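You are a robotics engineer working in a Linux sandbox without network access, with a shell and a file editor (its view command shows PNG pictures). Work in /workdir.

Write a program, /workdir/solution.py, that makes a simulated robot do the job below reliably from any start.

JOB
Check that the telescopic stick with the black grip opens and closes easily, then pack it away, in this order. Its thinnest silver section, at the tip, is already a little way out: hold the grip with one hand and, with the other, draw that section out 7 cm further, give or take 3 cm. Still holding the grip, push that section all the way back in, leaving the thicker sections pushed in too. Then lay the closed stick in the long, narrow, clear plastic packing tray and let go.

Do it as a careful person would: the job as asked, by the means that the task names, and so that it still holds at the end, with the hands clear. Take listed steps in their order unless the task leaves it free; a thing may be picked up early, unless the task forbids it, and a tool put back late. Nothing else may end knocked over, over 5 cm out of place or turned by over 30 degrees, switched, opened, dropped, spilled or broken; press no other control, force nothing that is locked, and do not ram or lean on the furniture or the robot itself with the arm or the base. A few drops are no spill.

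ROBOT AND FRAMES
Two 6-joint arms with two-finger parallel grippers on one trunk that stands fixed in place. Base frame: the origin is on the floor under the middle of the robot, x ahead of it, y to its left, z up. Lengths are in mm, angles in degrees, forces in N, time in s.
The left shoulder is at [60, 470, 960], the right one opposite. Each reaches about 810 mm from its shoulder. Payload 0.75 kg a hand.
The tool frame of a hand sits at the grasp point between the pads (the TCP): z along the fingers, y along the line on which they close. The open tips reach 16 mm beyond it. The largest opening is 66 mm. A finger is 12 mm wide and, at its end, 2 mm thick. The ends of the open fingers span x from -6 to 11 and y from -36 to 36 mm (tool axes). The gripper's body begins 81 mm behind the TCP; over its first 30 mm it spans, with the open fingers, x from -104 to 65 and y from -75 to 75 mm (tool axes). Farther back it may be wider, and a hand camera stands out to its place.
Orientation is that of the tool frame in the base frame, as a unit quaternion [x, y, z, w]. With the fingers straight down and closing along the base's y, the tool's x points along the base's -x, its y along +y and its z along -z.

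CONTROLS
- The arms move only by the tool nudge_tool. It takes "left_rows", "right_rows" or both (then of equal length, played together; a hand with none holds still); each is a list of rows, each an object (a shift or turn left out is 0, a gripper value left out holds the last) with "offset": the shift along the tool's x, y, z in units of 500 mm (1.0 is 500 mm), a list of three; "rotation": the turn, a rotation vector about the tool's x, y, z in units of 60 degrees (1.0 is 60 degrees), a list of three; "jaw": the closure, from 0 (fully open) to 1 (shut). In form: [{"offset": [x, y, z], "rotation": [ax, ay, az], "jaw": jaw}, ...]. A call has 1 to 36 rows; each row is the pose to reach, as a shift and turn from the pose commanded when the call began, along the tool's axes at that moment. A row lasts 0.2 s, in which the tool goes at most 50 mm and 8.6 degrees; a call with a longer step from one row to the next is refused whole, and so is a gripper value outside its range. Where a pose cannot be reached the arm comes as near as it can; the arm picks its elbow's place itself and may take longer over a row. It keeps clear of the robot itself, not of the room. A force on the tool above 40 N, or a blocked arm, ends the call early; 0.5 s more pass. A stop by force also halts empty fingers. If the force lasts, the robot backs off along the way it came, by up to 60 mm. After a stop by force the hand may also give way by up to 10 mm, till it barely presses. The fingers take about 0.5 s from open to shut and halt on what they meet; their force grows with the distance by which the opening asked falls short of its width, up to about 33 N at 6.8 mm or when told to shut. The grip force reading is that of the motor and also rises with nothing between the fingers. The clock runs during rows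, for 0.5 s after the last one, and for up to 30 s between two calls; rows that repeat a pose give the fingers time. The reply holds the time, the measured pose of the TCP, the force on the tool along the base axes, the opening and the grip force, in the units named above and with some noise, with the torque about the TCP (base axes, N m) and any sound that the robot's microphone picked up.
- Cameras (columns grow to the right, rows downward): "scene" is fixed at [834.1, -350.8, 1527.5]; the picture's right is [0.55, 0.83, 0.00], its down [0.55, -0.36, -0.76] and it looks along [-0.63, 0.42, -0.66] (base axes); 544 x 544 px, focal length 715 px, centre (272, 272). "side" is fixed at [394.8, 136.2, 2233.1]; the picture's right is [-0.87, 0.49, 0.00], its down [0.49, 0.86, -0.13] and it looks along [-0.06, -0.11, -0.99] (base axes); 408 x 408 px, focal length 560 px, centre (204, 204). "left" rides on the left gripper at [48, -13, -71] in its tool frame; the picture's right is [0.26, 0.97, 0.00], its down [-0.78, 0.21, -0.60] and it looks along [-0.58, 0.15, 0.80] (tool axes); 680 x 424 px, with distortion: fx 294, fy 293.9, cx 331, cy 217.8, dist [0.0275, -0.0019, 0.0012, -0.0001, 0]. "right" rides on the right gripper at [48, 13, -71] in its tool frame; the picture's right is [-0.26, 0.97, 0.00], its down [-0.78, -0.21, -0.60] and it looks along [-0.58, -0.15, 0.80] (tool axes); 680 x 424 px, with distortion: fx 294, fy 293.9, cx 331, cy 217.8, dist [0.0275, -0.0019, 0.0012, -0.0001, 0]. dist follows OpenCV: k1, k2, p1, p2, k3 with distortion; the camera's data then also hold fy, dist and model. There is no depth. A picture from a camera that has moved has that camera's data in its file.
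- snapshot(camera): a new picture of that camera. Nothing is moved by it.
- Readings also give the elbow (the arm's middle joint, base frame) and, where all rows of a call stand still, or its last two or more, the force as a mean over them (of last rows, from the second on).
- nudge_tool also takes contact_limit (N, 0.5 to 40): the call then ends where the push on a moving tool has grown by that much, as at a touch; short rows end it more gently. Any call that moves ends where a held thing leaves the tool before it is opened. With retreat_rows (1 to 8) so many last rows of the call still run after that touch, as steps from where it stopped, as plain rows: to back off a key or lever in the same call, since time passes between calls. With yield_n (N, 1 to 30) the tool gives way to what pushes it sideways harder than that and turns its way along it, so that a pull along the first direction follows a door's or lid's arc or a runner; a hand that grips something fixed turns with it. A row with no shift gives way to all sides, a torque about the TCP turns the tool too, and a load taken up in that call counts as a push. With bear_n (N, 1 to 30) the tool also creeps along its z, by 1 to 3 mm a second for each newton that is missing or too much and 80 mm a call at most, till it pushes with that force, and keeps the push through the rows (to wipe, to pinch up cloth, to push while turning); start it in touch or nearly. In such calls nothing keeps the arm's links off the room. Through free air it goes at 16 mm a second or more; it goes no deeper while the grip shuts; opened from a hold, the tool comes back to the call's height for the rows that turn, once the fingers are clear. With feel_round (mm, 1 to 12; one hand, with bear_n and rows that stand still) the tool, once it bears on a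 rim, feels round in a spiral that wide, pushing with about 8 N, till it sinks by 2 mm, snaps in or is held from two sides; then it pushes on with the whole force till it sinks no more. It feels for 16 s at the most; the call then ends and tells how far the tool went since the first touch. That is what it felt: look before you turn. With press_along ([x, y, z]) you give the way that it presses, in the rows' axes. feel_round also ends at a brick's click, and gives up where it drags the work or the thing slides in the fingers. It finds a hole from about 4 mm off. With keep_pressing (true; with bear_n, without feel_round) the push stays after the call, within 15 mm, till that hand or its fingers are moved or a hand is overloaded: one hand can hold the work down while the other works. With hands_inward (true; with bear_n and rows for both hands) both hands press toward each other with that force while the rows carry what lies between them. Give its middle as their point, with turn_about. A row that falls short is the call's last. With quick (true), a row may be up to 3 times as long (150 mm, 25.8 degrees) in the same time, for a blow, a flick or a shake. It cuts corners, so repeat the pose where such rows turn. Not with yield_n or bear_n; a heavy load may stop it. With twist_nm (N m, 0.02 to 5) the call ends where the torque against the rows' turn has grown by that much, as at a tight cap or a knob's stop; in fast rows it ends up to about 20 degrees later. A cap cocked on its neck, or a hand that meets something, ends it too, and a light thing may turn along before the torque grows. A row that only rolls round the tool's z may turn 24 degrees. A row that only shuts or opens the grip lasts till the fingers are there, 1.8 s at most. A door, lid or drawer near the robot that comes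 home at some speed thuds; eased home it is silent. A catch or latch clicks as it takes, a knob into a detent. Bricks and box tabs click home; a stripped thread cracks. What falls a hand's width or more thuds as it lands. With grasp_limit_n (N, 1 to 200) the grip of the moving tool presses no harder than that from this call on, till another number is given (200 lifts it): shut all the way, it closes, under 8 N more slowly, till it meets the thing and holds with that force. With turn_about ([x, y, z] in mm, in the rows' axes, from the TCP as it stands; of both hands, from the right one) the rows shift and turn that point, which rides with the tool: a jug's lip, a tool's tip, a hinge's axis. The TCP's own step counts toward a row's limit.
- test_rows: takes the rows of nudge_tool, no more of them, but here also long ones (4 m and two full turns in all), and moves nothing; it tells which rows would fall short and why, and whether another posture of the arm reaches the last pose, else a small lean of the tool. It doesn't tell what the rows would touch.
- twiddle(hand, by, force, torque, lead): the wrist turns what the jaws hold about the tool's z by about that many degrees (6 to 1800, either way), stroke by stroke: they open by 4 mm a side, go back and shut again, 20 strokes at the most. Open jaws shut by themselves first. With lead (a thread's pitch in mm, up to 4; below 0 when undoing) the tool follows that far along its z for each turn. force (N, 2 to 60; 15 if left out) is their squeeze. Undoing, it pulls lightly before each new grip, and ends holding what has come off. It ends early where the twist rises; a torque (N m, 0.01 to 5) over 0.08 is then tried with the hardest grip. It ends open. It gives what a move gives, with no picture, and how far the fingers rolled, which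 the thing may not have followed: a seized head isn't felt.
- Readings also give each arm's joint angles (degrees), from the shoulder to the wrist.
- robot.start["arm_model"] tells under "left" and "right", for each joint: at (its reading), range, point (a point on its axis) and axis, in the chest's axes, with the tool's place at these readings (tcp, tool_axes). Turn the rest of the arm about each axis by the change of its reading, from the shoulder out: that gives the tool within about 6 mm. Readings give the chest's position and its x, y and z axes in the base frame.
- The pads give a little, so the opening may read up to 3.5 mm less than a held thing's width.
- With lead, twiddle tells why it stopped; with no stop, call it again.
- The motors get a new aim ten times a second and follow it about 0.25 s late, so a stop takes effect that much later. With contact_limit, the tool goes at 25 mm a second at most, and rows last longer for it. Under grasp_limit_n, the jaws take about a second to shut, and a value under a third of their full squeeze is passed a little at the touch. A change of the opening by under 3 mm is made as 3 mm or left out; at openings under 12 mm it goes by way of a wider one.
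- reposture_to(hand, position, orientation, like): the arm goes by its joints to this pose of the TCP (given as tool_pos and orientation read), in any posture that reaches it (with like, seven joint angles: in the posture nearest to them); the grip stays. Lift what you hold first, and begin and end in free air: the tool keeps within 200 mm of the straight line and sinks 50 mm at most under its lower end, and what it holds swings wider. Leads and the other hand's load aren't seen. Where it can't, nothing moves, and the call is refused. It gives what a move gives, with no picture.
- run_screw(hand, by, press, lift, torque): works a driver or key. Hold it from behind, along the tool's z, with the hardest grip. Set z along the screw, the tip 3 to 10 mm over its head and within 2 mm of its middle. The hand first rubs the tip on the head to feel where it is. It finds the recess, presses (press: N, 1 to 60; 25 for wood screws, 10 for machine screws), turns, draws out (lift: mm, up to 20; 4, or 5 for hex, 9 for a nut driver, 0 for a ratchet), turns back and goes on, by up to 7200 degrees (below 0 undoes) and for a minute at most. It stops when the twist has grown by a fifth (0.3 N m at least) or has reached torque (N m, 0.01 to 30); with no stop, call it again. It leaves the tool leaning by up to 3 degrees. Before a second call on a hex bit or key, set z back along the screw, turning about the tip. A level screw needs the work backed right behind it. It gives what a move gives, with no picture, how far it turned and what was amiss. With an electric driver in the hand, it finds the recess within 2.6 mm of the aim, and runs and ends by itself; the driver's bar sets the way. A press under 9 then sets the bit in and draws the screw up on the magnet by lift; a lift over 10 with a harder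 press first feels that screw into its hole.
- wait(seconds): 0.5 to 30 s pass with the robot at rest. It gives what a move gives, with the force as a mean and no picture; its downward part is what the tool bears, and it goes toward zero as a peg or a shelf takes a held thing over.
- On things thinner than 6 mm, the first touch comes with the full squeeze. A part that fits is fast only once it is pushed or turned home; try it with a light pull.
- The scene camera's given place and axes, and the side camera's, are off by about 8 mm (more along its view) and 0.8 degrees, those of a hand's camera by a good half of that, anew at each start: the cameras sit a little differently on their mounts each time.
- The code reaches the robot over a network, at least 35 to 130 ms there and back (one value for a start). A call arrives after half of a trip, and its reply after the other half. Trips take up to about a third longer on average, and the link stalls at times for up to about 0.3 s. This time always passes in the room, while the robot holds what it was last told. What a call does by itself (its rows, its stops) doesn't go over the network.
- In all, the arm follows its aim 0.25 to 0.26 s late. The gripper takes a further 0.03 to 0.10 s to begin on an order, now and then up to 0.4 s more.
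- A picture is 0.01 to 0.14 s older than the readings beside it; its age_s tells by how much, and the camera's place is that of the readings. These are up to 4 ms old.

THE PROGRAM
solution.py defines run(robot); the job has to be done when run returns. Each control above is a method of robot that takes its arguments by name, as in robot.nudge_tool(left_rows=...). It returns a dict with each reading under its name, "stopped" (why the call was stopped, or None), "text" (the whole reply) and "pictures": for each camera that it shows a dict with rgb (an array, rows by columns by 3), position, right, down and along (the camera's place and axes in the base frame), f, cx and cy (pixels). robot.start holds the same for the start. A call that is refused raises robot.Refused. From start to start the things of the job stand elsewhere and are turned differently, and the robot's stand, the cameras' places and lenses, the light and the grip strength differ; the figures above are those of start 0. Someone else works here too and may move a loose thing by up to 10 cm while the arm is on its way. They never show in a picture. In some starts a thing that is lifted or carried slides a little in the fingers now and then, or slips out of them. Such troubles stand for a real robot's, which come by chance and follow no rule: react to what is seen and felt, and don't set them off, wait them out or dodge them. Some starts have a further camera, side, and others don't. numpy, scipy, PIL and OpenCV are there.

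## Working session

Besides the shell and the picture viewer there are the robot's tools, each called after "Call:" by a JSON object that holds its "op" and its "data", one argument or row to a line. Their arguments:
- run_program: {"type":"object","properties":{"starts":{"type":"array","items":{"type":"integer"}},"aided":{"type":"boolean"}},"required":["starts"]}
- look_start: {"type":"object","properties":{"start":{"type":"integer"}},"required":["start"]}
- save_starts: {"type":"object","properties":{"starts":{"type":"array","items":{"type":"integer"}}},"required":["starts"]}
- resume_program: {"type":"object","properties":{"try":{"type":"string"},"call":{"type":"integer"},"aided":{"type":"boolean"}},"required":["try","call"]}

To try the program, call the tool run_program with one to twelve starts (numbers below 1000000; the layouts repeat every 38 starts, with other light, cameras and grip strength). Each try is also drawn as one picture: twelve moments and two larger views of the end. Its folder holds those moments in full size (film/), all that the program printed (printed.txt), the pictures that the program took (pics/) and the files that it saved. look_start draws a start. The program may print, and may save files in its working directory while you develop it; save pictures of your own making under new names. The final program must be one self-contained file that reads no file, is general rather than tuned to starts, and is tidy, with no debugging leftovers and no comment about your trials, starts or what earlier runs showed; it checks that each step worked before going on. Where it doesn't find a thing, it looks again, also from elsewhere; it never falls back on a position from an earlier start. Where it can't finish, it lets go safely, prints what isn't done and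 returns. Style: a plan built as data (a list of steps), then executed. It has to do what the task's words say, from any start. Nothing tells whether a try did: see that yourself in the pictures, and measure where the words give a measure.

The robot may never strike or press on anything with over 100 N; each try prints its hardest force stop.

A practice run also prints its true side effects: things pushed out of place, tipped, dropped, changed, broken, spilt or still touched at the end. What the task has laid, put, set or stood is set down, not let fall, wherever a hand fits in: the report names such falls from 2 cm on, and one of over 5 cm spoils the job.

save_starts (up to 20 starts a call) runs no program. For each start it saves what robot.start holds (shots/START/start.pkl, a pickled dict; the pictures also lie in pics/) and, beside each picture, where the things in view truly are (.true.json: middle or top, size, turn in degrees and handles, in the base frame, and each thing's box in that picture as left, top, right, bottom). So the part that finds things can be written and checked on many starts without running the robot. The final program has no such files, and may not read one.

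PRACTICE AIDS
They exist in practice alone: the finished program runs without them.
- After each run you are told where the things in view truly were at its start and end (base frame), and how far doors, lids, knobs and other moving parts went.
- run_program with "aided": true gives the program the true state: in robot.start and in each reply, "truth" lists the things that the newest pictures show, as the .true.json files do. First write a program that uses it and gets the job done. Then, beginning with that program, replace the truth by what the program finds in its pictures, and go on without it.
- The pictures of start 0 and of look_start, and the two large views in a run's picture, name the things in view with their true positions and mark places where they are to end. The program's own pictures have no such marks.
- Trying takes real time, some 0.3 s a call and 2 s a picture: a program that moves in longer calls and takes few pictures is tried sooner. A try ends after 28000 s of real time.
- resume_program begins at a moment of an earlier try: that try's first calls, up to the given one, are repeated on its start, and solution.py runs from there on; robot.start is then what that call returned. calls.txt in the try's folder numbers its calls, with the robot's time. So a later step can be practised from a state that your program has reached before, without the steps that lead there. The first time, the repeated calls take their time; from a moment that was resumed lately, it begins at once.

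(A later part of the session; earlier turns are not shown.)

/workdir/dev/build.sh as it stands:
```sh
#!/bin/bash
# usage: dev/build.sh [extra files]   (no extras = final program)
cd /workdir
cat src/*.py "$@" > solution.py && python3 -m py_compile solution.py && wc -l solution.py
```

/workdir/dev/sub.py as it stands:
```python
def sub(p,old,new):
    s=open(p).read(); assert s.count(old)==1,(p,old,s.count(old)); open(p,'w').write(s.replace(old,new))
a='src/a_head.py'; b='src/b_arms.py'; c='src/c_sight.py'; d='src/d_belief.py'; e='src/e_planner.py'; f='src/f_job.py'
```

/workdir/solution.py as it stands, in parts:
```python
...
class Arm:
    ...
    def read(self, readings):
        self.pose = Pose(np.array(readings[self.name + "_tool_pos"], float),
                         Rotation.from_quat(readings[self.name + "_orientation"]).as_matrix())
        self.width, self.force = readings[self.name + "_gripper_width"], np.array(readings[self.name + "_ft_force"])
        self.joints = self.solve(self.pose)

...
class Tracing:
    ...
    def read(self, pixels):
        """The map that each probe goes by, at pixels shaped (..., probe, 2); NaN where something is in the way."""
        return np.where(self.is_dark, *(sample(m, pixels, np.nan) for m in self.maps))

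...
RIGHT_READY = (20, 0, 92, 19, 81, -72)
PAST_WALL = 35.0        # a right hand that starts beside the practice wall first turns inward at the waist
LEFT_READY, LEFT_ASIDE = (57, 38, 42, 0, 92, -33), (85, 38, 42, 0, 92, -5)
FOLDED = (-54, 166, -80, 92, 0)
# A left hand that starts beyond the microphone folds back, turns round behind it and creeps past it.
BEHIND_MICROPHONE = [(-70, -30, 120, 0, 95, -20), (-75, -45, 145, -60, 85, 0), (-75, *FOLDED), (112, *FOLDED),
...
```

Call:
{"op": "run_program", "data": {
  "starts": [4094,4025,3993,3992,4000,4012,4016,4019,4002,3998,4024,4007]
}}

```text
start 4094: the program ran to its end; ended at 220 s after 152 calls; force stops 0; side effects: none; picture: runs/031_start4094/film.png
truly, at the start (base frame, mm): telescopic stick middle [356.0, 189.0, 940.0], turned -79.0 degrees; stick tip section middle [342.0, 113.0, 940.0], slid to 35.0 (shut 0.0, open 218.0); clear packing tray middle [482.0, 135.0, 937.0], turned -96.0 degrees; warranty card middle [297.0, 556.0, 930.0], turned 107.0 degrees; specification leaflet middle [336.0, 599.0, 931.0], its own corners [[401.0, 542.0, 930.0], [402.0, 557.0, 931.0], [263.0, 570.0, 931.0], [262.0, 555.0, 931.0]], 57% lying open; microphone lead middle [263.0, 617.0, 1211.0]; camera box middle [449.0, 741.0, 976.0], turned -1.0 degrees; zip case middle [404.0, 493.0, 940.0], turned 95.0 degrees; case zip middle [454.0, 546.0, 948.0], slid to 0.0 (shut 104.0, open 0.0); user guide leaflet middle [476.0, 611.0, 931.0], its own corners [[544.0, 557.0, 930.0], [544.0, 572.0, 930.0], [405.0, 579.0, 930.0], [404.0, 564.0, 930.0]], 57% lying open; microphone mute switch middle [219.0, 455.0, 1249.0], slid to 0.0 (shut 0.0, open 10.0); microphone middle [185.0, 462.0, 1254.0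], turned to 0.2 degrees (shut 0.0, open 25.0); white charging lead middle [395.0, 425.0, 940.0]; stick fourth section middle [352.0, 168.0, 940.0], slid to 0.0 (shut 0.0, open 218.0); microphone bracket middle [201.0, 541.0, 1335.0], turned to 0.0 degrees (shut 0.0, open -25.0); zip case lid middle [412.0, 406.0, 945.0], turned to 167.3 degrees (shut 0.0, open 178.0)
truly, at the end (base frame, mm): telescopic stick middle [484.0, 151.0, 945.0], turned -7.0 degrees; stick tip section middle [479.0, 110.0, 945.0], slid to 0.0 (shut 0.0, open 218.0); clear packing tray middle [482.0, 135.0, 937.0], turned -96.0 degrees; mirror tip middle [595.0, -125.0, 952.0], turned 68.0 degrees; practice drain pipe middle [648.0, -440.0, 990.0], turned 90.0 degrees; magnet tip middle [610.0, -80.0, 956.0], turned 63.0 degrees; hook tip middle [595.0, -35.0, 960.0], turned 59.0 degrees; practice wall middle [410.0, -660.0, 1080.0], turned 90.0 degrees; steel parts dish middle [720.0, -35.0, 944.0], turned 90.0 degrees; stick second section middle [482.0, 138.0, 945.0], slid to 0.0 (shut 0.0, open 218.0); stick first section middle [483.0, 142.0, 945.0], slid to 0.0 (shut 0.0, open 218.0)
truly, parts that move: stick tip section slides from 0 (shut) to 218 (open) mm: 35 at the start, -0 to 107 on the way, 0 at the end; case zip slides from 104 (shut) to 0 (open) mm: 0 at the start, 0 to 0 on the way, 0 at the end; microphone mute switch slides from 0 (shut) to 10 (open) mm: 0 at the start, 0 to 0 on the way, 0 at the end; microphone turns from 0 (shut) to 25 (open) degrees: 0.2 at the start, 0.2 to 0.5 on the way, 0.5 at the end; stick fourth section slides from 0 (shut) to 218 (open) mm: 0 at the start, 0 to 0.6 on the way, 0 at the end; microphone bracket turns from 0 (shut) to -25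 (open) degrees: 0 at the start, 0 to 0 on the way, 0 at the end; zip case lid turns from 0 (shut) to 178 (open) degrees: 167.3 at the start, 167.3 to 167.3 on the way, 167.3 at the end; boom lock knob turns from 0 (shut) to 120 (open) degrees: 0 at the start, 0 to 0 on the way, 0 at the end
The stick has been opened and closed, and lies in the tray.

start 4025: the program ran to its end; ended at 164 s after 134 calls; force stops 0; side effects: none; picture: runs/031_start4025/film.png
truly, at the start (base frame, mm): telescopic stick middle [406.0, 238.0, 940.0], turned -79.0 degrees; stick tip section middle [392.0, 163.0, 940.0], slid to 35.0 (shut 0.0, open 218.0); clear packing tray middle [510.0, 156.0, 937.0], turned -77.0 degrees; practice wall middle [460.0, -610.0, 1080.0], turned 90.0 degrees; wrist cord middle [496.0, 380.0, 932.0]; zip case lid middle [462.0, 455.0, 945.0], turned to 167.3 degrees (shut 0.0, open 178.0); quick start card middle [496.0, 460.0, 943.0], turned 95.0 degrees; camera light button middle [630.0, 189.0, 956.0], slid to -0.0 (shut 0.0, open 2.0); camera power button middle [632.0, 172.0, 956.0], slid to -0.0 (shut 0.0, open 2.0); inspection camera middle [630.0, 189.0, 943.0], turned 98.0 degrees; big white plug middle [499.0, 485.0, 941.0], turned 95.0 degrees; zip case middle [454.0, 542.0, 940.0], turned 95.0 degrees; practice drain pipe middle [698.0, -390.0, 990.0], turned 90.0 degrees; hook tip middle [645.0, 15.0, 960.0], turned 59.0 degrees
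truly, at the end (base frame, mm): telescopic stick middle [507.0, 173.0, 945.0], turned 12.0 degrees; stick tip section middle [516.0, 132.0, 945.0], slid to 0.0 (shut 0.0, open 218.0); clear packing tray middle [510.0, 156.0, 937.0], turned -77.0 degrees; practice drain pipe middle [698.0, -390.0, 990.0], turned 90.0 degrees; practice wall middle [460.0, -610.0, 1080.0], turned 90.0 degrees; mirror tip middle [645.0, -75.0, 952.0], turned 68.0 degrees; magnet tip middle [660.0, -30.0, 956.0], turned 63.0 degrees; hook tip middle [645.0, 15.0, 960.0], turned 59.0 degrees
truly, parts that move: stick tip section slides from 0 (shut) to 218 (open) mm: 35 at the start, -0 to 107.3 on the way, 0 at the end; zip case lid turns from 0 (shut) to 178 (open) degrees: 167.3 at the start, 167.3 to 167.3 on the way, 167.3 at the end; camera light button slides from 0 (shut) to 2 (open) mm: -0 at the start, -0 to -0 on the way, -0 at the end; camera power button slides from 0 (shut) to 2 (open) mm: -0 at the start, -0 to -0 on the way, -0 at the end; viewer power button slides from 0 (shut) to 2 (open) mm: -0 at the start, -0 to -0 on the way, -0 at the end; stick fourth section slides from 0 (shut) to 218 (open) mm: 0 at the start, 0 to 0.6 on the way, 0 at the end; stick third section slides from 0 (shut) to 218 (open) mm: 0 at the start, 0 to 0.5 on the way, 0 at the end; stick second section slides from 0 (shut) to 218 (open) mm: 0 at the start, 0 to 0.5 on the way, 0 at the end
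Setback while trying to take the black grip in the left hand: things lie otherwise than was planned for.
The stick has been opened and closed, and lies in the tray.

start 3993: the program ran to its end; ended at 199 s after 165 calls; force stops 0; side effects: none; picture: runs/031_start3993/film.png
truly, at the start (base frame, mm): telescopic stick middle [356.0, 188.0, 940.0], turned -79.0 degrees; stick tip section middle [342.0, 113.0, 940.0], slid to 35.0 (shut 0.0, open 218.0); clear packing tray middle [480.0, 53.0, 937.0], turned -84.0 degrees; warranty card middle [297.0, 555.0, 930.0], turned 107.0 degrees; specification leaflet middle [336.0, 599.0, 931.0], its own corners [[401.0, 542.0, 930.0], [402.0, 557.0, 931.0], [263.0, 570.0, 931.0], [262.0, 555.0, 931.0]], 57% lying open; zip case middle [404.0, 492.0, 940.0], turned 95.0 degrees; camera box middle [449.0, 740.0, 976.0], turned -1.0 degrees; case zip middle [454.0, 546.0, 948.0], slid to 0.0 (shut 104.0, open 0.0); user guide leaflet middle [477.0, 611.0, 931.0], its own corners [[544.0, 557.0, 930.0], [545.0, 572.0, 930.0], [405.0, 579.0, 930.0], [404.0, 564.0, 930.0]], 57% lying open; white charging lead middle [395.0, 425.0, 940.0]; zip case lid middle [412.0, 405.0, 945.0], turned to 167.3 degrees (shut 0.0, open 178.0); lid pocket cord middle [416.0, 407.0, 950.0]; lid pocket cord middle [432.0, 408.0, 950.0]; lid pocket cord middle [445.0, 410.0, 950.0]; quick start card middle [446.0, 410.0, 943.0], turned 95.0 degrees; lid pocket cord middle [458.0, 411.0, 950.0]
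truly, at the end (base frame, mm): telescopic stick middle [483.0, 69.0, 945.0], turned 6.0 degrees; stick tip section middle [487.0, 27.0, 945.0], slid to 0.0 (shut 0.0, open 218.0); clear packing tray middle [480.0, 53.0, 937.0], turned -84.0 degrees; mirror tip middle [595.0, -125.0, 952.0], turned 68.0 degrees; practice drain pipe middle [648.0, -440.0, 990.0], turned 90.0 degrees; magnet tip middle [610.0, -80.0, 956.0], turned 63.0 degrees; hook tip middle [595.0, -35.0, 960.0], turned 59.0 degrees; practice wall middle [410.0, -660.0, 1080.0], turned 90.0 degrees; steel parts dish middle [720.0, -35.0, 944.0], turned 90.0 degrees; wrist cord middle [429.0, 208.0, 938.0]
truly, parts that move: stick tip section slides from 0 (shut) to 218 (open) mm: 35 at the start, -0 to 106.2 on the way, 0 at the end; case zip slides from 104 (shut) to 0 (open) mm: 0 at the start, 0 to 0 on the way, 0 at the end; zip case lid turns from 0 (shut) to 178 (open) degrees: 167.3 at the start, 167.3 to 167.3 on the way, 167.3 at the end; stick first section slides from 0 (shut) to 218 (open) mm: 0 at the start, 0 to 0.4 on the way, 0 at the end; stick second section slides from 0 (shut) to 218 (open) mm: 0 at the start, 0 to 0.5 on the way, 0 at the end; stick third section slides from 0 (shut) to 218 (open) mm: 0 at the start, 0 to 0.5 on the way, 0 at the end; stick fourth section slides from 0 (shut) to 218 (open) mm: 0 at the start, 0 to 0.6 on the way, 0 at the end; camera power button slides from 0 (shut) to 2 (open) mm: -0 at the start, -0 to -0 on the way, -0 at the end
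The stick has been opened and closed, and lies in the tray.

start 3992: the program ran to its end; ended at 148 s after 140 calls; force stops 0; side effects: none; picture: runs/031_start3992/film.png
truly, at the start (base frame, mm): telescopic stick middle [456.0, 89.0, 940.0], turned -79.0 degrees; stick tip section middle [442.0, 13.0, 940.0], slid to 35.0 (shut 0.0, open 218.0); clear packing tray middle [612.0, -89.0, 937.0], turned -92.0 degrees; stick fourth section middle [452.0, 68.0, 940.0], slid to 0.0 (shut 0.0, open 218.0); stick third section middle [453.0, 72.0, 940.0], slid to 0.0 (shut 0.0, open 218.0); stick second section middle [454.0, 76.0, 940.0], slid to 0.0 (shut 0.0, open 218.0); stick first section middle [454.0, 80.0, 940.0], slid to 0.0 (shut 0.0, open 218.0); wrist cord middle [546.0, 231.0, 932.0]; zip case lid middle [512.0, 306.0, 945.0], turned to 167.3 degrees (shut 0.0, open 178.0); lid pocket cord middle [516.0, 307.0, 950.0]; white charging lead middle [495.0, 325.0, 940.0]; lid pocket cord middle [532.0, 309.0, 950.0]; lid pocket cord middle [545.0, 310.0, 950.0]; quick start card middle [546.0, 310.0, 943.0], turned 95.0 degrees; lid pocket cord middle [558.0, 311.0, 950.0]; small white plug middle [553.0, 321.0, 944.0], turned 95.0 degrees
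truly, at the end (base frame, mm): telescopic stick middle [610.0, -71.0, 945.0], turned 178.0 degrees; stick tip section middle [609.0, -113.0, 945.0], slid to 0.0 (shut 0.0, open 218.0); clear packing tray middle [612.0, -89.0, 937.0], turned -92.0 degrees; stick fourth section middle [610.0, -92.0, 945.0], slid to 0.0 (shut 0.0, open 218.0); stick third section middle [610.0, -88.0, 945.0], slid to 0.0 (shut 0.0, open 218.0); stick second section middle [610.0, -84.0, 945.0], slid to 0.0 (shut 0.0, open 218.0); stick first section middle [610.0, -80.0, 945.0], slid to 0.0 (shut 0.0, open 218.0); mirror tip middle [695.0, -225.0, 952.0], turned 68.0 degrees; magnet tip middle [710.0, -180.0, 956.0], turned 63.0 degrees; hook tip middle [695.0, -135.0, 960.0], turned 59.0 degrees; camera power button middle [682.0, 22.0, 956.0], slid to -0.0 (shut 0.0, open 2.0); camera light button middle [680.0, 39.0, 956.0], slid to -0.0 (shut 0.0, open 2.0); inspection camera middle [680.0, 39.0, 943.0], turned 98.0 degrees; practice drain pipe middle [748.0, -540.0, 990.0], turned 90.0 degrees
truly, parts that move: stick tip section slides from 0 (shut) to 218 (open) mm: 35 at the start, -0 to 103 on the way, 0 at the end; stick fourth section slides from 0 (shut) to 218 (open) mm: 0 at the start, 0 to 0.5 on the way, 0 at the end; stick third section slides from 0 (shut) to 218 (open) mm: 0 at the start, 0 to 0.5 on the way, 0 at the end; stick second section slides from 0 (shut) to 218 (open) mm: 0 at the start, 0 to 0.4 on the way, 0 at the end; stick first section slides from 0 (shut) to 218 (open) mm: 0 at the start, 0 to 0.4 on the way, 0 at the end; zip case lid turns from 0 (shut) to 178 (open) degrees: 167.3 at the start, 167.3 to 167.4 on the way, 167.4 at the end; camera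 light button slides from 0 (shut) to 2 (open) mm: -0 at the start, -0 to -0 on the way, -0 at the end; camera power button slides from 0 (shut) to 2 (open) mm: -0 at the start, -0 to -0 on the way, -0 at the end
The stick has been opened and closed, and lies in the tray.

start 4000: the program ran to its end; ended at 185 s after 159 calls; force stops 0; side effects: none; picture: runs/031_start4000/film.png
truly, at the start (base frame, mm): telescopic stick middle [456.0, 188.0, 940.0], turned -79.0 degrees; stick tip section middle [442.0, 113.0, 940.0], slid to 35.0 (shut 0.0, open 218.0); clear packing tray middle [610.0, 137.0, 937.0], turned 92.0 degrees; microphone middle [286.0, 462.0, 1254.0], turned to 0.0 degrees (shut 0.0, open 25.0); foam windscreen middle [248.0, 432.0, 1300.0], turned 72.0 degrees; wrist cord middle [546.0, 330.0, 932.0]; zip case lid middle [512.0, 405.0, 945.0], turned to 167.3 degrees (shut 0.0, open 178.0); lid pocket cord middle [516.0, 407.0, 950.0]; white charging lead middle [495.0, 425.0, 940.0]; lid pocket cord middle [532.0, 408.0, 950.0]; lid pocket cord middle [545.0, 410.0, 950.0]; quick start card middle [546.0, 410.0, 943.0], turned 95.0 degrees; lid pocket cord middle [558.0, 411.0, 950.0]; small white plug middle [554.0, 421.0, 944.0], turned 95.0 degrees; big white plug middle [549.0, 435.0, 941.0], turned 95.0 degrees; zip case middle [504.0, 492.0, 940.0], turned 95.0 degrees
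truly, at the end (base frame, mm): telescopic stick middle [609.0, 152.0, 944.0], turned -178.0 degrees; stick tip section middle [610.0, 110.0, 944.0], slid to 0.0 (shut 0.0, open 218.0); clear packing tray middle [610.0, 137.0, 937.0], turned 92.0 degrees; mirror tip middle [695.0, -125.0, 952.0], turned 68.0 degrees; magnet tip middle [710.0, -80.0, 956.0], turned 63.0 degrees; practice drain pipe middle [748.0, -440.0, 990.0], turned 90.0 degrees; practice wall middle [510.0, -660.0, 1080.0], turned 90.0 degrees; hook tip middle [695.0, -35.0, 960.0], turned 59.0 degrees
truly, parts that move: stick tip section slides from 0 (shut) to 218 (open) mm: 35 at the start, -0 to 101 on the way, 0 at the end; microphone turns from 0 (shut) to 25 (open) degrees: 0 at the start, 0 to 0 on the way, 0 at the end; zip case lid turns from 0 (shut) to 178 (open) degrees: 167.3 at the start, 167.3 to 167.3 on the way, 167.3 at the end; camera power button slides from 0 (shut) to 2 (open) mm: -0 at the start, -0 to -0 on the way, -0 at the end; camera light button slides from 0 (shut) to 2 (open) mm: -0 at the start, -0 to -0 on the way, -0 at the end; stick fourth section slides from 0 (shut) to 218 (open) mm: 0 at the start, 0 to 0.6 on the way, 0 at the end; stick third section slides from 0 (shut) to 218 (open) mm: 0 at the start, 0 to 0.5 on the way, 0 at the end; stick second section slides from 0 (shut) to 218 (open) mm: 0 at the start, 0 to 0.5 on the way, 0 at the end
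Setback while trying to take the black grip in the left hand: things lie otherwise than was planned for.
The stick has been opened and closed, and lies in the tray.

start 4012: the program ran to its end; ended at 189 s after 167 calls; force stops 0; side effects: none; picture: runs/031_start4012/film.png
truly, at the start (base frame, mm): telescopic stick middle [506.0, 238.0, 940.0], turned -79.0 degrees; stick tip section middle [492.0, 163.0, 940.0], slid to 35.0 (shut 0.0, open 218.0); clear packing tray middle [653.0, 127.0, 937.0], turned -85.0 degrees; stick fourth section middle [502.0, 218.0, 940.0], slid to 0.0 (shut 0.0, open 218.0); stick third section middle [503.0, 222.0, 940.0], slid to 0.0 (shut 0.0, open 218.0); stick second section middle [504.0, 226.0, 940.0], slid to 0.0 (shut 0.0, open 218.0); stick first section middle [504.0, 230.0, 940.0], slid to 0.0 (shut 0.0, open 218.0); foam windscreen middle [298.0, 482.0, 1300.0], turned 72.0 degrees; microphone mute switch middle [369.0, 504.0, 1250.0], slid to 0.0 (shut 0.0, open 10.0); microphone middle [336.0, 512.0, 1254.0], turned to 0.0 degrees (shut 0.0, open 25.0); wrist cord middle [596.0, 380.0, 932.0]; zip case lid middle [562.0, 455.0, 945.0], turned to 167.3 degrees (shut 0.0, open 178.0); lid pocket cord middle [566.0, 457.0, 950.0]; white charging lead middle [545.0, 475.0, 940.0]; lid pocket cord middle [582.0, 458.0, 950.0]
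truly, at the end (base frame, mm): telescopic stick middle [648.0, 143.0, 944.0], turned -175.0 degrees; stick tip section middle [652.0, 101.0, 944.0], slid to 0.0 (shut 0.0, open 218.0); clear packing tray middle [651.0, 127.0, 937.0], turned -85.0 degrees; practice wall middle [560.0, -610.0, 1080.0], turned 90.0 degrees; practice wall hatch middle [620.0, -608.0, 1014.0], turned to 0.0 degrees (shut 0.0, open 130.0); mirror tip middle [745.0, -75.0, 952.0], turned 68.0 degrees; practice drain pipe middle [798.0, -390.0, 990.0], turned 90.0 degrees
truly, parts that move: stick tip section slides from 0 (shut) to 218 (open) mm: 35 at the start, -0 to 104.2 on the way, 0 at the end; stick fourth section slides from 0 (shut) to 218 (open) mm: 0 at the start, 0 to 0.6 on the way, 0 at the end; stick third section slides from 0 (shut) to 218 (open) mm: 0 at the start, 0 to 0.5 on the way, 0 at the end; stick second section slides from 0 (shut) to 218 (open) mm: 0 at the start, 0 to 0.5 on the way, 0 at the end; stick first section slides from 0 (shut) to 218 (open) mm: 0 at the start, 0 to 0.5 on the way, 0 at the end; microphone mute switch slides from 0 (shut) to 10 (open) mm: 0 at the start, 0 to 0 on the way, 0 at the end; microphone turns from 0 (shut) to 25 (open) degrees: 0 at the start, 0 to 0 on the way, 0 at the end; zip case lid turns from 0 (shut) to 178 (open) degrees: 167.3 at the start, 167.3 to 167.3 on the way, 167.3 at the end
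The stick has been opened and closed, and lies in the tray.

start 4016: the program ran to its end; ended at 210 s after 163 calls; force stops 0; side effects: none; picture: runs/031_start4016/film.png
truly, at the start (base frame, mm): telescopic stick middle [506.0, 188.0, 940.0], turned -79.0 degrees; stick tip section middle [492.0, 113.0, 940.0], slid to 35.0 (shut 0.0, open 218.0); clear packing tray middle [641.0, 14.0, 937.0], turned 86.0 degrees; microphone lead middle [405.0, 615.0, 1211.0]; microphone middle [336.0, 462.0, 1254.0], turned to 0.0 degrees (shut 0.0, open 25.0); microphone bracket middle [351.0, 541.0, 1335.0], turned to 0.0 degrees (shut 0.0, open -25.0); boom lock knob middle [376.0, 591.0, 1367.0], turned to 0.0 degrees (shut 0.0, open 120.0); foam windscreen middle [298.0, 432.0, 1300.0], turned 72.0 degrees; warranty card middle [447.0, 555.0, 930.0], turned 107.0 degrees; specification leaflet middle [486.0, 599.0, 931.0], its own corners [[551.0, 542.0, 930.0], [552.0, 557.0, 931.0], [413.0, 570.0, 931.0], [412.0, 555.0, 931.0]], 57% lying open; camera box middle [599.0, 740.0, 976.0], turned -1.0 degrees; upper boom arm middle [509.0, 841.0, 1347.0], turned to 0.0 degrees (shut 0.0, open -30.0); zip case middle [554.0, 492.0, 940.0], turned 95.0 degrees; case zip middle [604.0, 546.0, 948.0], slid to 0.0 (shut 104.0, open 0.0); white charging lead middle [545.0, 425.0, 940.0]; user guide leaflet middle [627.0, 611.0, 931.0], its own corners [[694.0, 557.0, 930.0], [695.0, 572.0, 930.0], [555.0, 579.0, 930.0], [554.0, 564.0, 930.0]], 57% lying open
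truly, at the end (base frame, mm): telescopic stick middle [645.0, 30.0, 945.0], turned 176.0 degrees; stick tip section middle [642.0, -12.0, 945.0], slid to 0.0 (shut 0.0, open 218.0); clear packing tray middle [640.0, 15.0, 937.0], turned 86.0 degrees; mirror tip middle [745.0, -125.0, 952.0], turned 68.0 degrees; practice wall middle [560.0, -660.0, 1080.0], turned 90.0 degrees; magnet tip middle [760.0, -80.0, 956.0], turned 63.0 degrees; practice drain pipe middle [798.0, -440.0, 990.0], turned 90.0 degrees; hook tip middle [745.0, -35.0, 960.0], turned 59.0 degrees
truly, parts that move: stick tip section slides from 0 (shut) to 218 (open) mm: 35 at the start, -0 to 102.5 on the way, 0 at the end; microphone turns from 0 (shut) to 25 (open) degrees: 0 at the start, 0 to 0 on the way, 0 at the end; microphone bracket turns from 0 (shut) to -25 (open) degrees: 0 at the start, 0 to 0 on the way, 0 at the end; boom lock knob turns from 0 (shut) to 120 (open) degrees: 0 at the start, 0 to 0 on the way, 0 at the end; upper boom arm turns from 0 (shut) to -30 (open) degrees: 0 at the start, 0 to 0 on the way, 0 at the end; case zip slides from 104 (shut) to 0 (open) mm: 0 at the start, 0 to 0 on the way, 0 at the end; zip case lid turns from 0 (shut) to 178 (open) degrees: 167.3 at the start, 167.3 to 167.4 on the way, 167.4 at the end; stick fourth section slides from 0 (shut) to 218 (open) mm: 0 at the start, 0 to 0.6 on the way, 0 at the end
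The stick has been opened and closed, and lies in the tray.

start 4019: the program ran to its end; ended at 181 s after 170 calls; force stops 0; side effects: none; picture: runs/031_start4019/film.png
truly, at the start (base frame, mm): telescopic stick middle [506.0, 188.0, 940.0], turned -79.0 degrees; stick tip section middle [492.0, 113.0, 940.0], slid to 35.0 (shut 0.0, open 218.0); clear packing tray middle [672.0, 69.0, 937.0], turned 90.0 degrees; stick first section middle [504.0, 180.0, 940.0], slid to 0.0 (shut 0.0, open 218.0); wrist cord middle [596.0, 330.0, 932.0]; zip case lid middle [562.0, 405.0, 945.0], turned to 167.3 degrees (shut 0.0, open 178.0); lid pocket cord middle [566.0, 407.0, 950.0]; white charging lead middle [545.0, 425.0, 940.0]; lid pocket cord middle [582.0, 408.0, 950.0]; lid pocket cord middle [595.0, 410.0, 950.0]; quick start card middle [596.0, 410.0, 943.0], turned 95.0 degrees; lid pocket cord middle [608.0, 411.0, 950.0]; small white plug middle [604.0, 421.0, 944.0], turned 95.0 degrees; big white plug middle [599.0, 435.0, 941.0], turned 95.0 degrees; zip case middle [554.0, 492.0, 940.0], turned 95.0 degrees; warranty card middle [447.0, 555.0, 930.0], turned 107.0 degrees
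truly, at the end (base frame, mm): telescopic stick middle [674.0, 85.0, 944.0], turned 1.0 degrees; stick tip section middle [675.0, 43.0, 944.0], slid to 0.0 (shut 0.0, open 218.0); clear packing tray middle [672.0, 69.0, 937.0], turned 90.0 degrees; mirror tip middle [745.0, -125.0, 952.0], turned 68.0 degrees; practice wall middle [560.0, -660.0, 1080.0], turned 90.0 degrees; magnet tip middle [760.0, -80.0, 956.0], turned 63.0 degrees; practice drain pipe middle [798.0, -440.0, 990.0], turned 90.0 degrees; hook tip middle [745.0, -35.0, 960.0], turned 59.0 degrees
truly, parts that move: stick tip section slides from 0 (shut) to 218 (open) mm: 35 at the start, -0 to 101.1 on the way, 0 at the end; stick first section slides from 0 (shut) to 218 (open) mm: 0 at the start, 0 to 0.5 on the way, 0 at the end; zip case lid turns from 0 (shut) to 178 (open) degrees: 167.3 at the start, 167.3 to 167.4 on the way, 167.4 at the end; camera power button slides from 0 (shut) to 2 (open) mm: -0 at the start, -0 to -0 on the way, -0 at the end; camera light button slides from 0 (shut) to 2 (open) mm: -0 at the start, -0 to -0 on the way, -0 at the end; stick second section slides from 0 (shut) to 218 (open) mm: 0 at the start, 0 to 0.5 on the way, 0 at the end; stick third section slides from 0 (shut) to 218 (open) mm: 0 at the start, 0 to 0.6 on the way, 0 at the end; stick fourth section slides from 0 (shut) to 218 (open) mm: 0 at the start, 0 to 0.6 on the way, 0 at the end
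The stick has been opened and closed, and lies in the tray.

start 4002: the simulator could not run this start; take another

start 3998: the program ran to its end; ended at 150 s after 133 calls; force stops 0; side effects: none; picture: runs/031_start3998/film.png
truly, at the start (base frame, mm): telescopic stick middle [456.0, 188.0, 940.0], turned -79.0 degrees; stick tip section middle [442.0, 113.0, 940.0], slid to 35.0 (shut 0.0, open 218.0); clear packing tray middle [542.0, 72.0, 937.0], turned 89.0 degrees; wrist cord middle [546.0, 330.0, 932.0]; zip case lid middle [512.0, 405.0, 945.0], turned to 167.3 degrees (shut 0.0, open 178.0); lid pocket cord middle [516.0, 407.0, 950.0]; white charging lead middle [495.0, 425.0, 940.0]; lid pocket cord middle [532.0, 408.0, 950.0]; lid pocket cord middle [545.0, 410.0, 950.0]; quick start card middle [546.0, 410.0, 943.0], turned 95.0 degrees; lid pocket cord middle [558.0, 411.0, 950.0]; small white plug middle [554.0, 421.0, 944.0], turned 95.0 degrees; big white plug middle [549.0, 435.0, 941.0], turned 95.0 degrees; camera light button middle [680.0, 139.0, 956.0], slid to -0.0 (shut 0.0, open 2.0); camera power button middle [682.0, 122.0, 956.0], slid to -0.0 (shut 0.0, open 2.0); inspection camera middle [680.0, 139.0, 943.0], turned 98.0 degrees
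truly, at the end (base frame, mm): telescopic stick middle [538.0, 88.0, 944.0], turned -16.0 degrees; stick tip section middle [538.0, 46.0, 944.0], slid to 0.0 (shut 0.0, open 218.0); clear packing tray middle [540.0, 72.0, 937.0], turned 90.0 degrees; mirror tip middle [695.0, -125.0, 952.0], turned 68.0 degrees; magnet tip middle [710.0, -80.0, 956.0], turned 63.0 degrees; practice drain pipe middle [748.0, -440.0, 990.0], turned 90.0 degrees; stick fourth section middle [538.0, 67.0, 944.0], slid to 0.0 (shut 0.0, open 218.0); practice wall middle [510.0, -660.0, 1080.0], turned 90.0 degrees; stick third section middle [538.0, 71.0, 944.0], slid to 0.0 (shut 0.0, open 218.0); stick second section middle [538.0, 75.0, 944.0], slid to 0.0 (shut 0.0, open 218.0); stick first section middle [538.0, 79.0, 944.0], slid to 0.0 (shut 0.0, open 218.0); hook tip middle [695.0, -35.0, 960.0], turned 59.0 degrees
truly, parts that move: stick tip section slides from 0 (shut) to 218 (open) mm: 35 at the start, -0 to 103.6 on the way, 0 at the end; zip case lid turns from 0 (shut) to 178 (open) degrees: 167.3 at the start, 167.3 to 167.3 on the way, 167.3 at the end; camera light button slides from 0 (shut) to 2 (open) mm: -0 at the start, -0 to -0 on the way, -0 at the end; camera power button slides from 0 (shut) to 2 (open) mm: -0 at the start, -0 to -0 on the way, -0 at the end; viewer power button slides from 0 (shut) to 2 (open) mm: -0 at the start, -0 to -0 on the way, -0 at the end; stick fourth section slides from 0 (shut) to 218 (open) mm: 0 at the start, 0 to 0.5 on the way, 0 at the end; stick third section slides from 0 (shut) to 218 (open) mm: 0 at the start, 0 to 0.5 on the way, 0 at the end; stick second section slides from 0 (shut) to 218 (open) mm: 0 at the start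, 0 to 0.4 on the way, 0 at the end
The stick has been opened and closed, and lies in the tray.

start 4024: the program ran to its end; ended at 149 s after 144 calls; force stops 0; side effects: none; picture: runs/031_start4024/film.png
truly, at the start (base frame, mm): telescopic stick middle [456.0, 138.0, 940.0], turned -79.0 degrees; stick tip section middle [442.0, 63.0, 940.0], slid to 35.0 (shut 0.0, open 218.0); clear packing tray middle [558.0, 78.0, 937.0], turned 85.0 degrees; stick first section middle [454.0, 130.0, 940.0], slid to 0.0 (shut 0.0, open 218.0); microphone middle [286.0, 412.0, 1254.0], turned to 0.0 degrees (shut 0.0, open 25.0); wrist cord middle [546.0, 280.0, 932.0]; zip case lid middle [512.0, 355.0, 945.0], turned to 167.3 degrees (shut 0.0, open 178.0); lid pocket cord middle [516.0, 357.0, 950.0]; white charging lead middle [495.0, 375.0, 940.0]; lid pocket cord middle [532.0, 358.0, 950.0]; lid pocket cord middle [545.0, 360.0, 950.0]; quick start card middle [546.0, 360.0, 943.0], turned 95.0 degrees; lid pocket cord middle [558.0, 361.0, 950.0]; small white plug middle [554.0, 371.0, 944.0], turned 95.0 degrees; big white plug middle [549.0, 385.0, 941.0], turned 95.0 degrees; zip case middle [504.0, 442.0, 940.0], turned 95.0 degrees
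truly, at the end (base frame, mm): telescopic stick middle [564.0, 93.0, 945.0], turned -6.0 degrees; stick tip section middle [560.0, 52.0, 945.0], slid to 0.0 (shut 0.0, open 218.0); clear packing tray middle [558.0, 78.0, 937.0], turned 84.0 degrees; mirror tip middle [695.0, -175.0, 952.0], turned 68.0 degrees; magnet tip middle [710.0, -130.0, 956.0], turned 63.0 degrees; hook tip middle [695.0, -85.0, 960.0], turned 59.0 degrees; stick third section middle [563.0, 77.0, 945.0], slid to 0.0 (shut 0.0, open 218.0); stick second section middle [563.0, 81.0, 945.0], slid to 0.0 (shut 0.0, open 218.0); stick first section middle [563.0, 84.0, 945.0], slid to 0.0 (shut 0.0, open 218.0); practice drain pipe middle [748.0, -490.0, 990.0], turned 90.0 degrees
truly, parts that move: stick tip section slides from 0 (shut) to 218 (open) mm: 35 at the start, -0 to 104.1 on the way, 0 at the end; stick first section slides from 0 (shut) to 218 (open) mm: 0 at the start, 0 to 0.4 on the way, 0 at the end; microphone turns from 0 (shut) to 25 (open) degrees: 0 at the start, 0 to 0 on the way, 0 at the end; zip case lid turns from 0 (shut) to 178 (open) degrees: 167.3 at the start, 167.3 to 167.3 on the way, 167.3 at the end; camera power button slides from 0 (shut) to 2 (open) mm: -0 at the start, -0 to -0 on the way, -0 at the end; camera light button slides from 0 (shut) to 2 (open) mm: -0 at the start, -0 to -0 on the way, -0 at the end; stick fourth section slides from 0 (shut) to 218 (open) mm: 0 at the start, 0 to 0.6 on the way, 0 at the end; stick third section slides from 0 (shut) to 218 (open) mm: 0 at the start, 0 to 0.5 on the way, 0 at the end
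The stick has been opened and closed, and lies in the tray.

start 4007: the program ran to its end; ended at 209 s after 179 calls; force stops 0; side effects: none; picture: runs/031_start4007/film.png
truly, at the start (base frame, mm): telescopic stick middle [506.0, 238.0, 940.0], turned -79.0 degrees; stick tip section middle [492.0, 163.0, 940.0], slid to 35.0 (shut 0.0, open 218.0); clear packing tray middle [609.0, 78.0, 937.0], turned -94.0 degrees; stick first section middle [504.0, 230.0, 940.0], slid to 0.0 (shut 0.0, open 218.0); microphone middle [336.0, 512.0, 1254.0], turned to 0.0 degrees (shut 0.0, open 25.0); wrist cord middle [596.0, 380.0, 932.0]; zip case lid middle [562.0, 455.0, 945.0], turned to 167.3 degrees (shut 0.0, open 178.0); white charging lead middle [545.0, 475.0, 940.0]
truly, at the end (base frame, mm): telescopic stick middle [613.0, 94.0, 945.0], turned 177.0 degrees; stick tip section middle [610.0, 52.0, 945.0], slid to 0.0 (shut 0.0, open 218.0); clear packing tray middle [609.0, 78.0, 937.0], turned -94.0 degrees; practice wall middle [560.0, -610.0, 1080.0], turned 90.0 degrees; mirror tip middle [745.0, -75.0, 952.0], turned 68.0 degrees; practice drain pipe middle [798.0, -390.0, 990.0], turned 90.0 degrees
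truly, parts that move: stick tip section slides from 0 (shut) to 218 (open) mm: 35 at the start, -0 to 100.9 on the way, 0 at the end; stick first section slides from 0 (shut) to 218 (open) mm: 0 at the start, 0 to 0.4 on the way, 0 at the end; microphone turns from 0 (shut) to 25 (open) degrees: 0 at the start, 0 to 0 on the way, 0 at the end; zip case lid turns from 0 (shut) to 178 (open) degrees: 167.3 at the start, 167.3 to 167.4 on the way, 167.4 at the end; camera power button slides from 0 (shut) to 2 (open) mm: -0 at the start, -0 to -0 on the way, -0 at the end; camera light button slides from 0 (shut) to 2 (open) mm: -0 at the start, -0 to -0 on the way, -0 at the end; stick fourth section slides from 0 (shut) to 218 (open) mm: 0 at the start, 0 to 0.6 on the way, 0 at the end; stick third section slides from 0 (shut) to 218 (open) mm: 0 at the start, 0 to 0.5 on the way, 0 at the end
The stick has been opened and closed, and lies in the tray.
```

```bash
cd /workdir; cp solution.py dev/v031_final.py
```

```text
(no output)
```

View /workdir/runs/031_start4019/film.png

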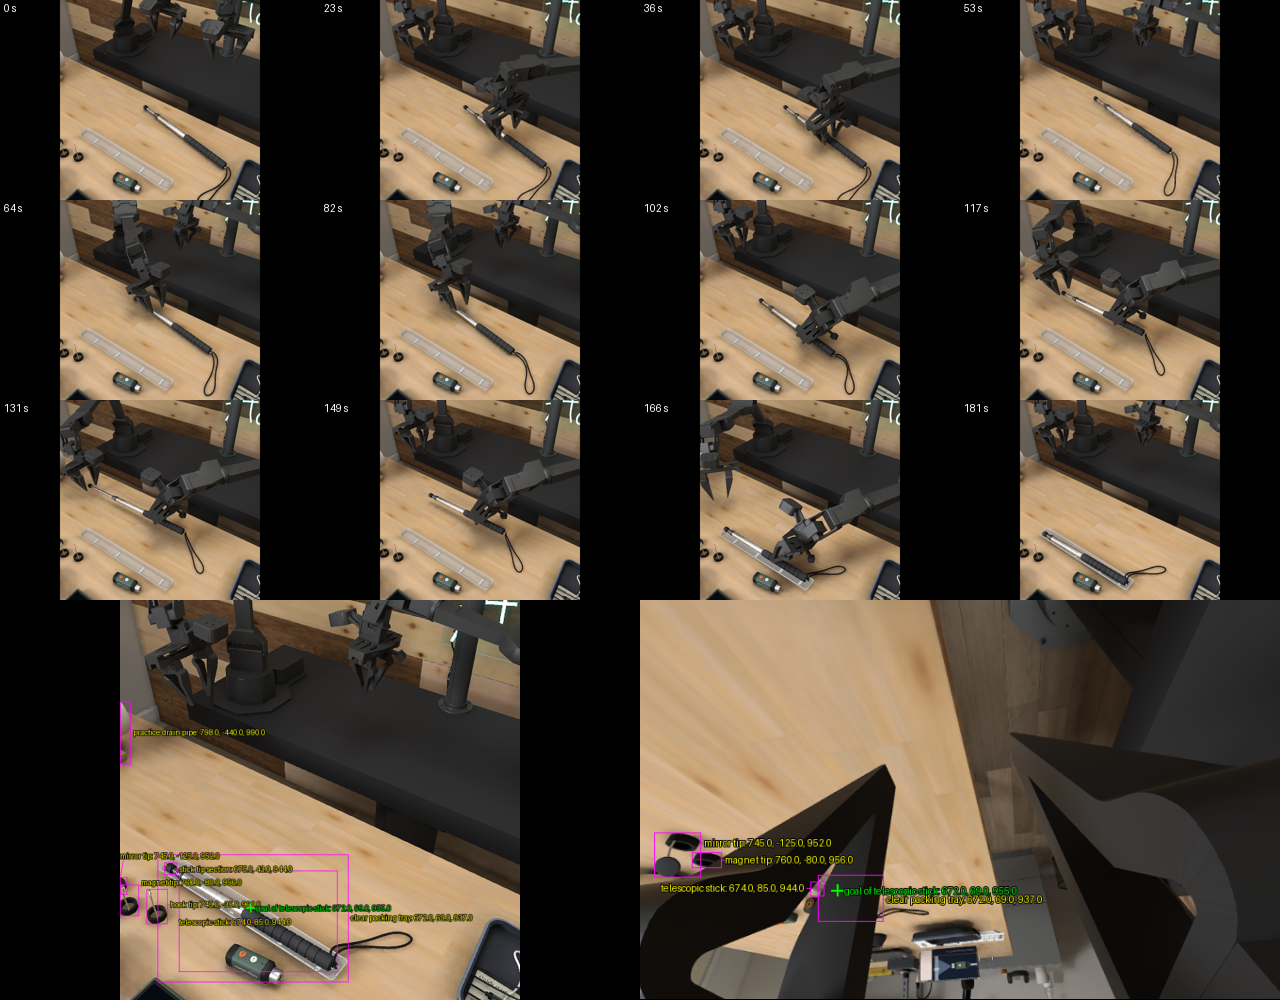

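View /workdir/runs/031_start4024/film.png

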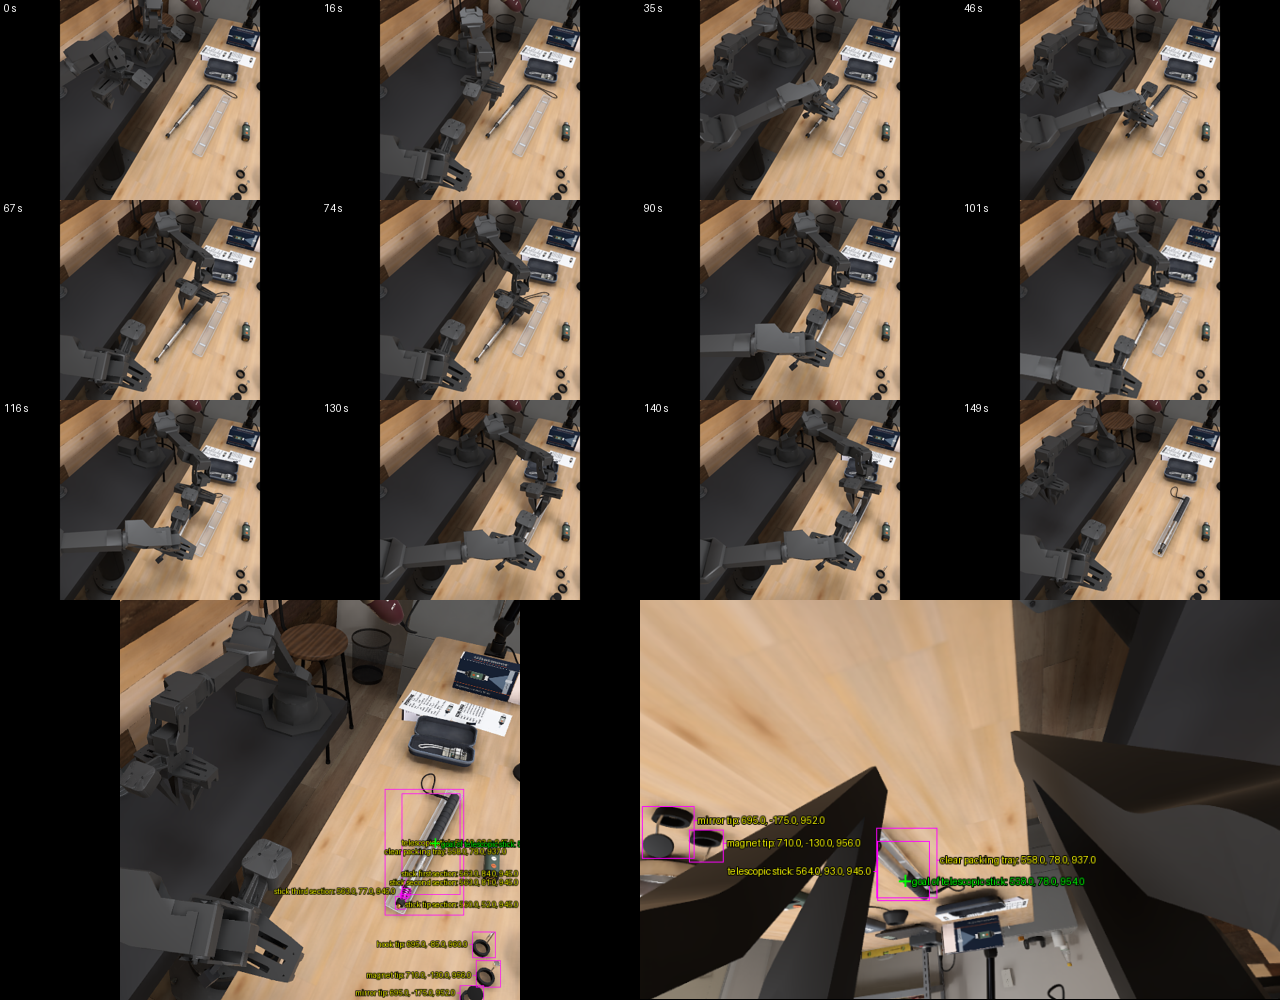

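Call:
{"op": "run_program", "data": {
  "starts": [217,255,293,331,4017,38027]
}}

```text
start 217: the simulator could not run this start; take another

start 255: the simulator could not run this start; take another

start 293: the simulator could not run this start; take another

start 331: the program ran to its end; ended at 162 s after 142 calls; force stops 0; side effects: none; picture: runs/032_start331/film.png
truly, at the start (base frame, mm): telescopic stick middle [406.0, 139.0, 940.0], turned -79.0 degrees; stick tip section middle [392.0, 63.0, 940.0], slid to 35.0 (shut 0.0, open 218.0); clear packing tray middle [547.0, 8.0, 937.0], turned 80.0 degrees; wrist cord middle [496.0, 281.0, 932.0]; zip case lid middle [462.0, 356.0, 945.0], turned to 167.3 degrees (shut 0.0, open 178.0); white charging lead middle [445.0, 375.0, 940.0]; lid pocket cord middle [495.0, 360.0, 950.0]; camera light button middle [630.0, 89.0, 956.0], slid to -0.0 (shut 0.0, open 2.0); camera power button middle [632.0, 72.0, 956.0], slid to -0.0 (shut 0.0, open 2.0); quick start card middle [496.0, 360.0, 943.0], turned 95.0 degrees; inspection camera middle [630.0, 89.0, 943.0], turned 98.0 degrees; small white plug middle [503.0, 371.0, 944.0], turned 95.0 degrees; big white plug middle [499.0, 385.0, 941.0], turned 95.0 degrees; mirror tip middle [645.0, -175.0, 952.0], turned 68.0 degrees; hook tip middle [645.0, -85.0, 960.0], turned 59.0 degrees; zip case middle [454.0, 443.0, 940.0], turned 95.0 degrees
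truly, at the end (base frame, mm): telescopic stick middle [552.0, 24.0, 945.0], turned -9.0 degrees; stick tip section middle [545.0, -17.0, 945.0], slid to 0.0 (shut 0.0, open 218.0); clear packing tray middle [545.0, 9.0, 937.0], turned 81.0 degrees; mirror tip middle [645.0, -175.0, 952.0], turned 68.0 degrees; magnet tip middle [660.0, -130.0, 956.0], turned 63.0 degrees; hook tip middle [645.0, -85.0, 960.0], turned 59.0 degrees; practice drain pipe middle [698.0, -490.0, 990.0], turned 90.0 degrees; camera power button middle [632.0, 72.0, 956.0], slid to -0.0 (shut 0.0, open 2.0); practice wall middle [460.0, -710.0, 1080.0], turned 90.0 degrees; steel parts dish middle [770.0, -85.0, 944.0], turned 90.0 degrees; camera light button middle [630.0, 89.0, 956.0], slid to -0.0 (shut 0.0, open 2.0); inspection camera middle [630.0, 89.0, 943.0], turned 98.0 degrees
truly, parts that move: stick tip section slides from 0 (shut) to 218 (open) mm: 35 at the start, -0 to 105.9 on the way, 0 at the end; zip case lid turns from 0 (shut) to 178 (open) degrees: 167.3 at the start, 167.3 to 167.3 on the way, 167.3 at the end; camera light button slides from 0 (shut) to 2 (open) mm: -0 at the start, -0 to -0 on the way, -0 at the end; camera power button slides from 0 (shut) to 2 (open) mm: -0 at the start, -0 to -0 on the way, -0 at the end; stick fourth section slides from 0 (shut) to 218 (open) mm: 0 at the start, 0 to 0.6 on the way, 0 at the end; stick third section slides from 0 (shut) to 218 (open) mm: 0 at the start, 0 to 0.5 on the way, 0 at the end; stick second section slides from 0 (shut) to 218 (open) mm: 0 at the start, 0 to 0.4 on the way, 0 at the end; stick first section slides from 0 (shut) to 218 (open) mm: 0 at the start, 0 to 0.4 on the way, 0 at the end
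The stick has been opened and closed, and lies in the tray.

start 4017: the simulator could not run this start; take another

start 38027: the simulator could not run this start; take another
```

```bash
cd /workdir; python3 - <<'E'
exec(open('dev/sub.py').read())
sub(f,"# a right hand that starts beside the practice wall first turns inward at the waist","# a right hand beside the upright wall panel first turns inward at the waist")
sub(f,"# A left hand that starts beyond the microphone","# A left hand beyond the microphone")
E
dev/build.sh; diff solution.py dev/v031_final.py; python3 dev/lint.py | head -4; grep -n -i "open(\|pickle\|truth\|debug\|trial\|print(" solution.py
```

```text
1342 solution.py
954c954
< PAST_WALL = 35.0        # a right hand beside the upright wall panel first turns inward at the waist
---
> PAST_WALL = 35.0        # a right hand that starts beside the practice wall first turns inward at the waist
957c957
< # A left hand beyond the microphone folds back, turns round behind it and creeps past it.
---
> # A left hand that starts beyond the microphone folds back, turns round behind it and creeps past it.
never loaded [('run', 1328)]
unused in tray_outline 358 ['out', 'eye']
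max line 139 over 130: 8
[]
1337:            print(f"Setback while trying to {PLAN[index].purpose}: {trouble}.")
1339:            print("The stick has been opened and closed, and lies in the tray.")
1342:    print("Not done: " + "; ".join(step.purpose for step in PLAN[index:]) + ".")
```

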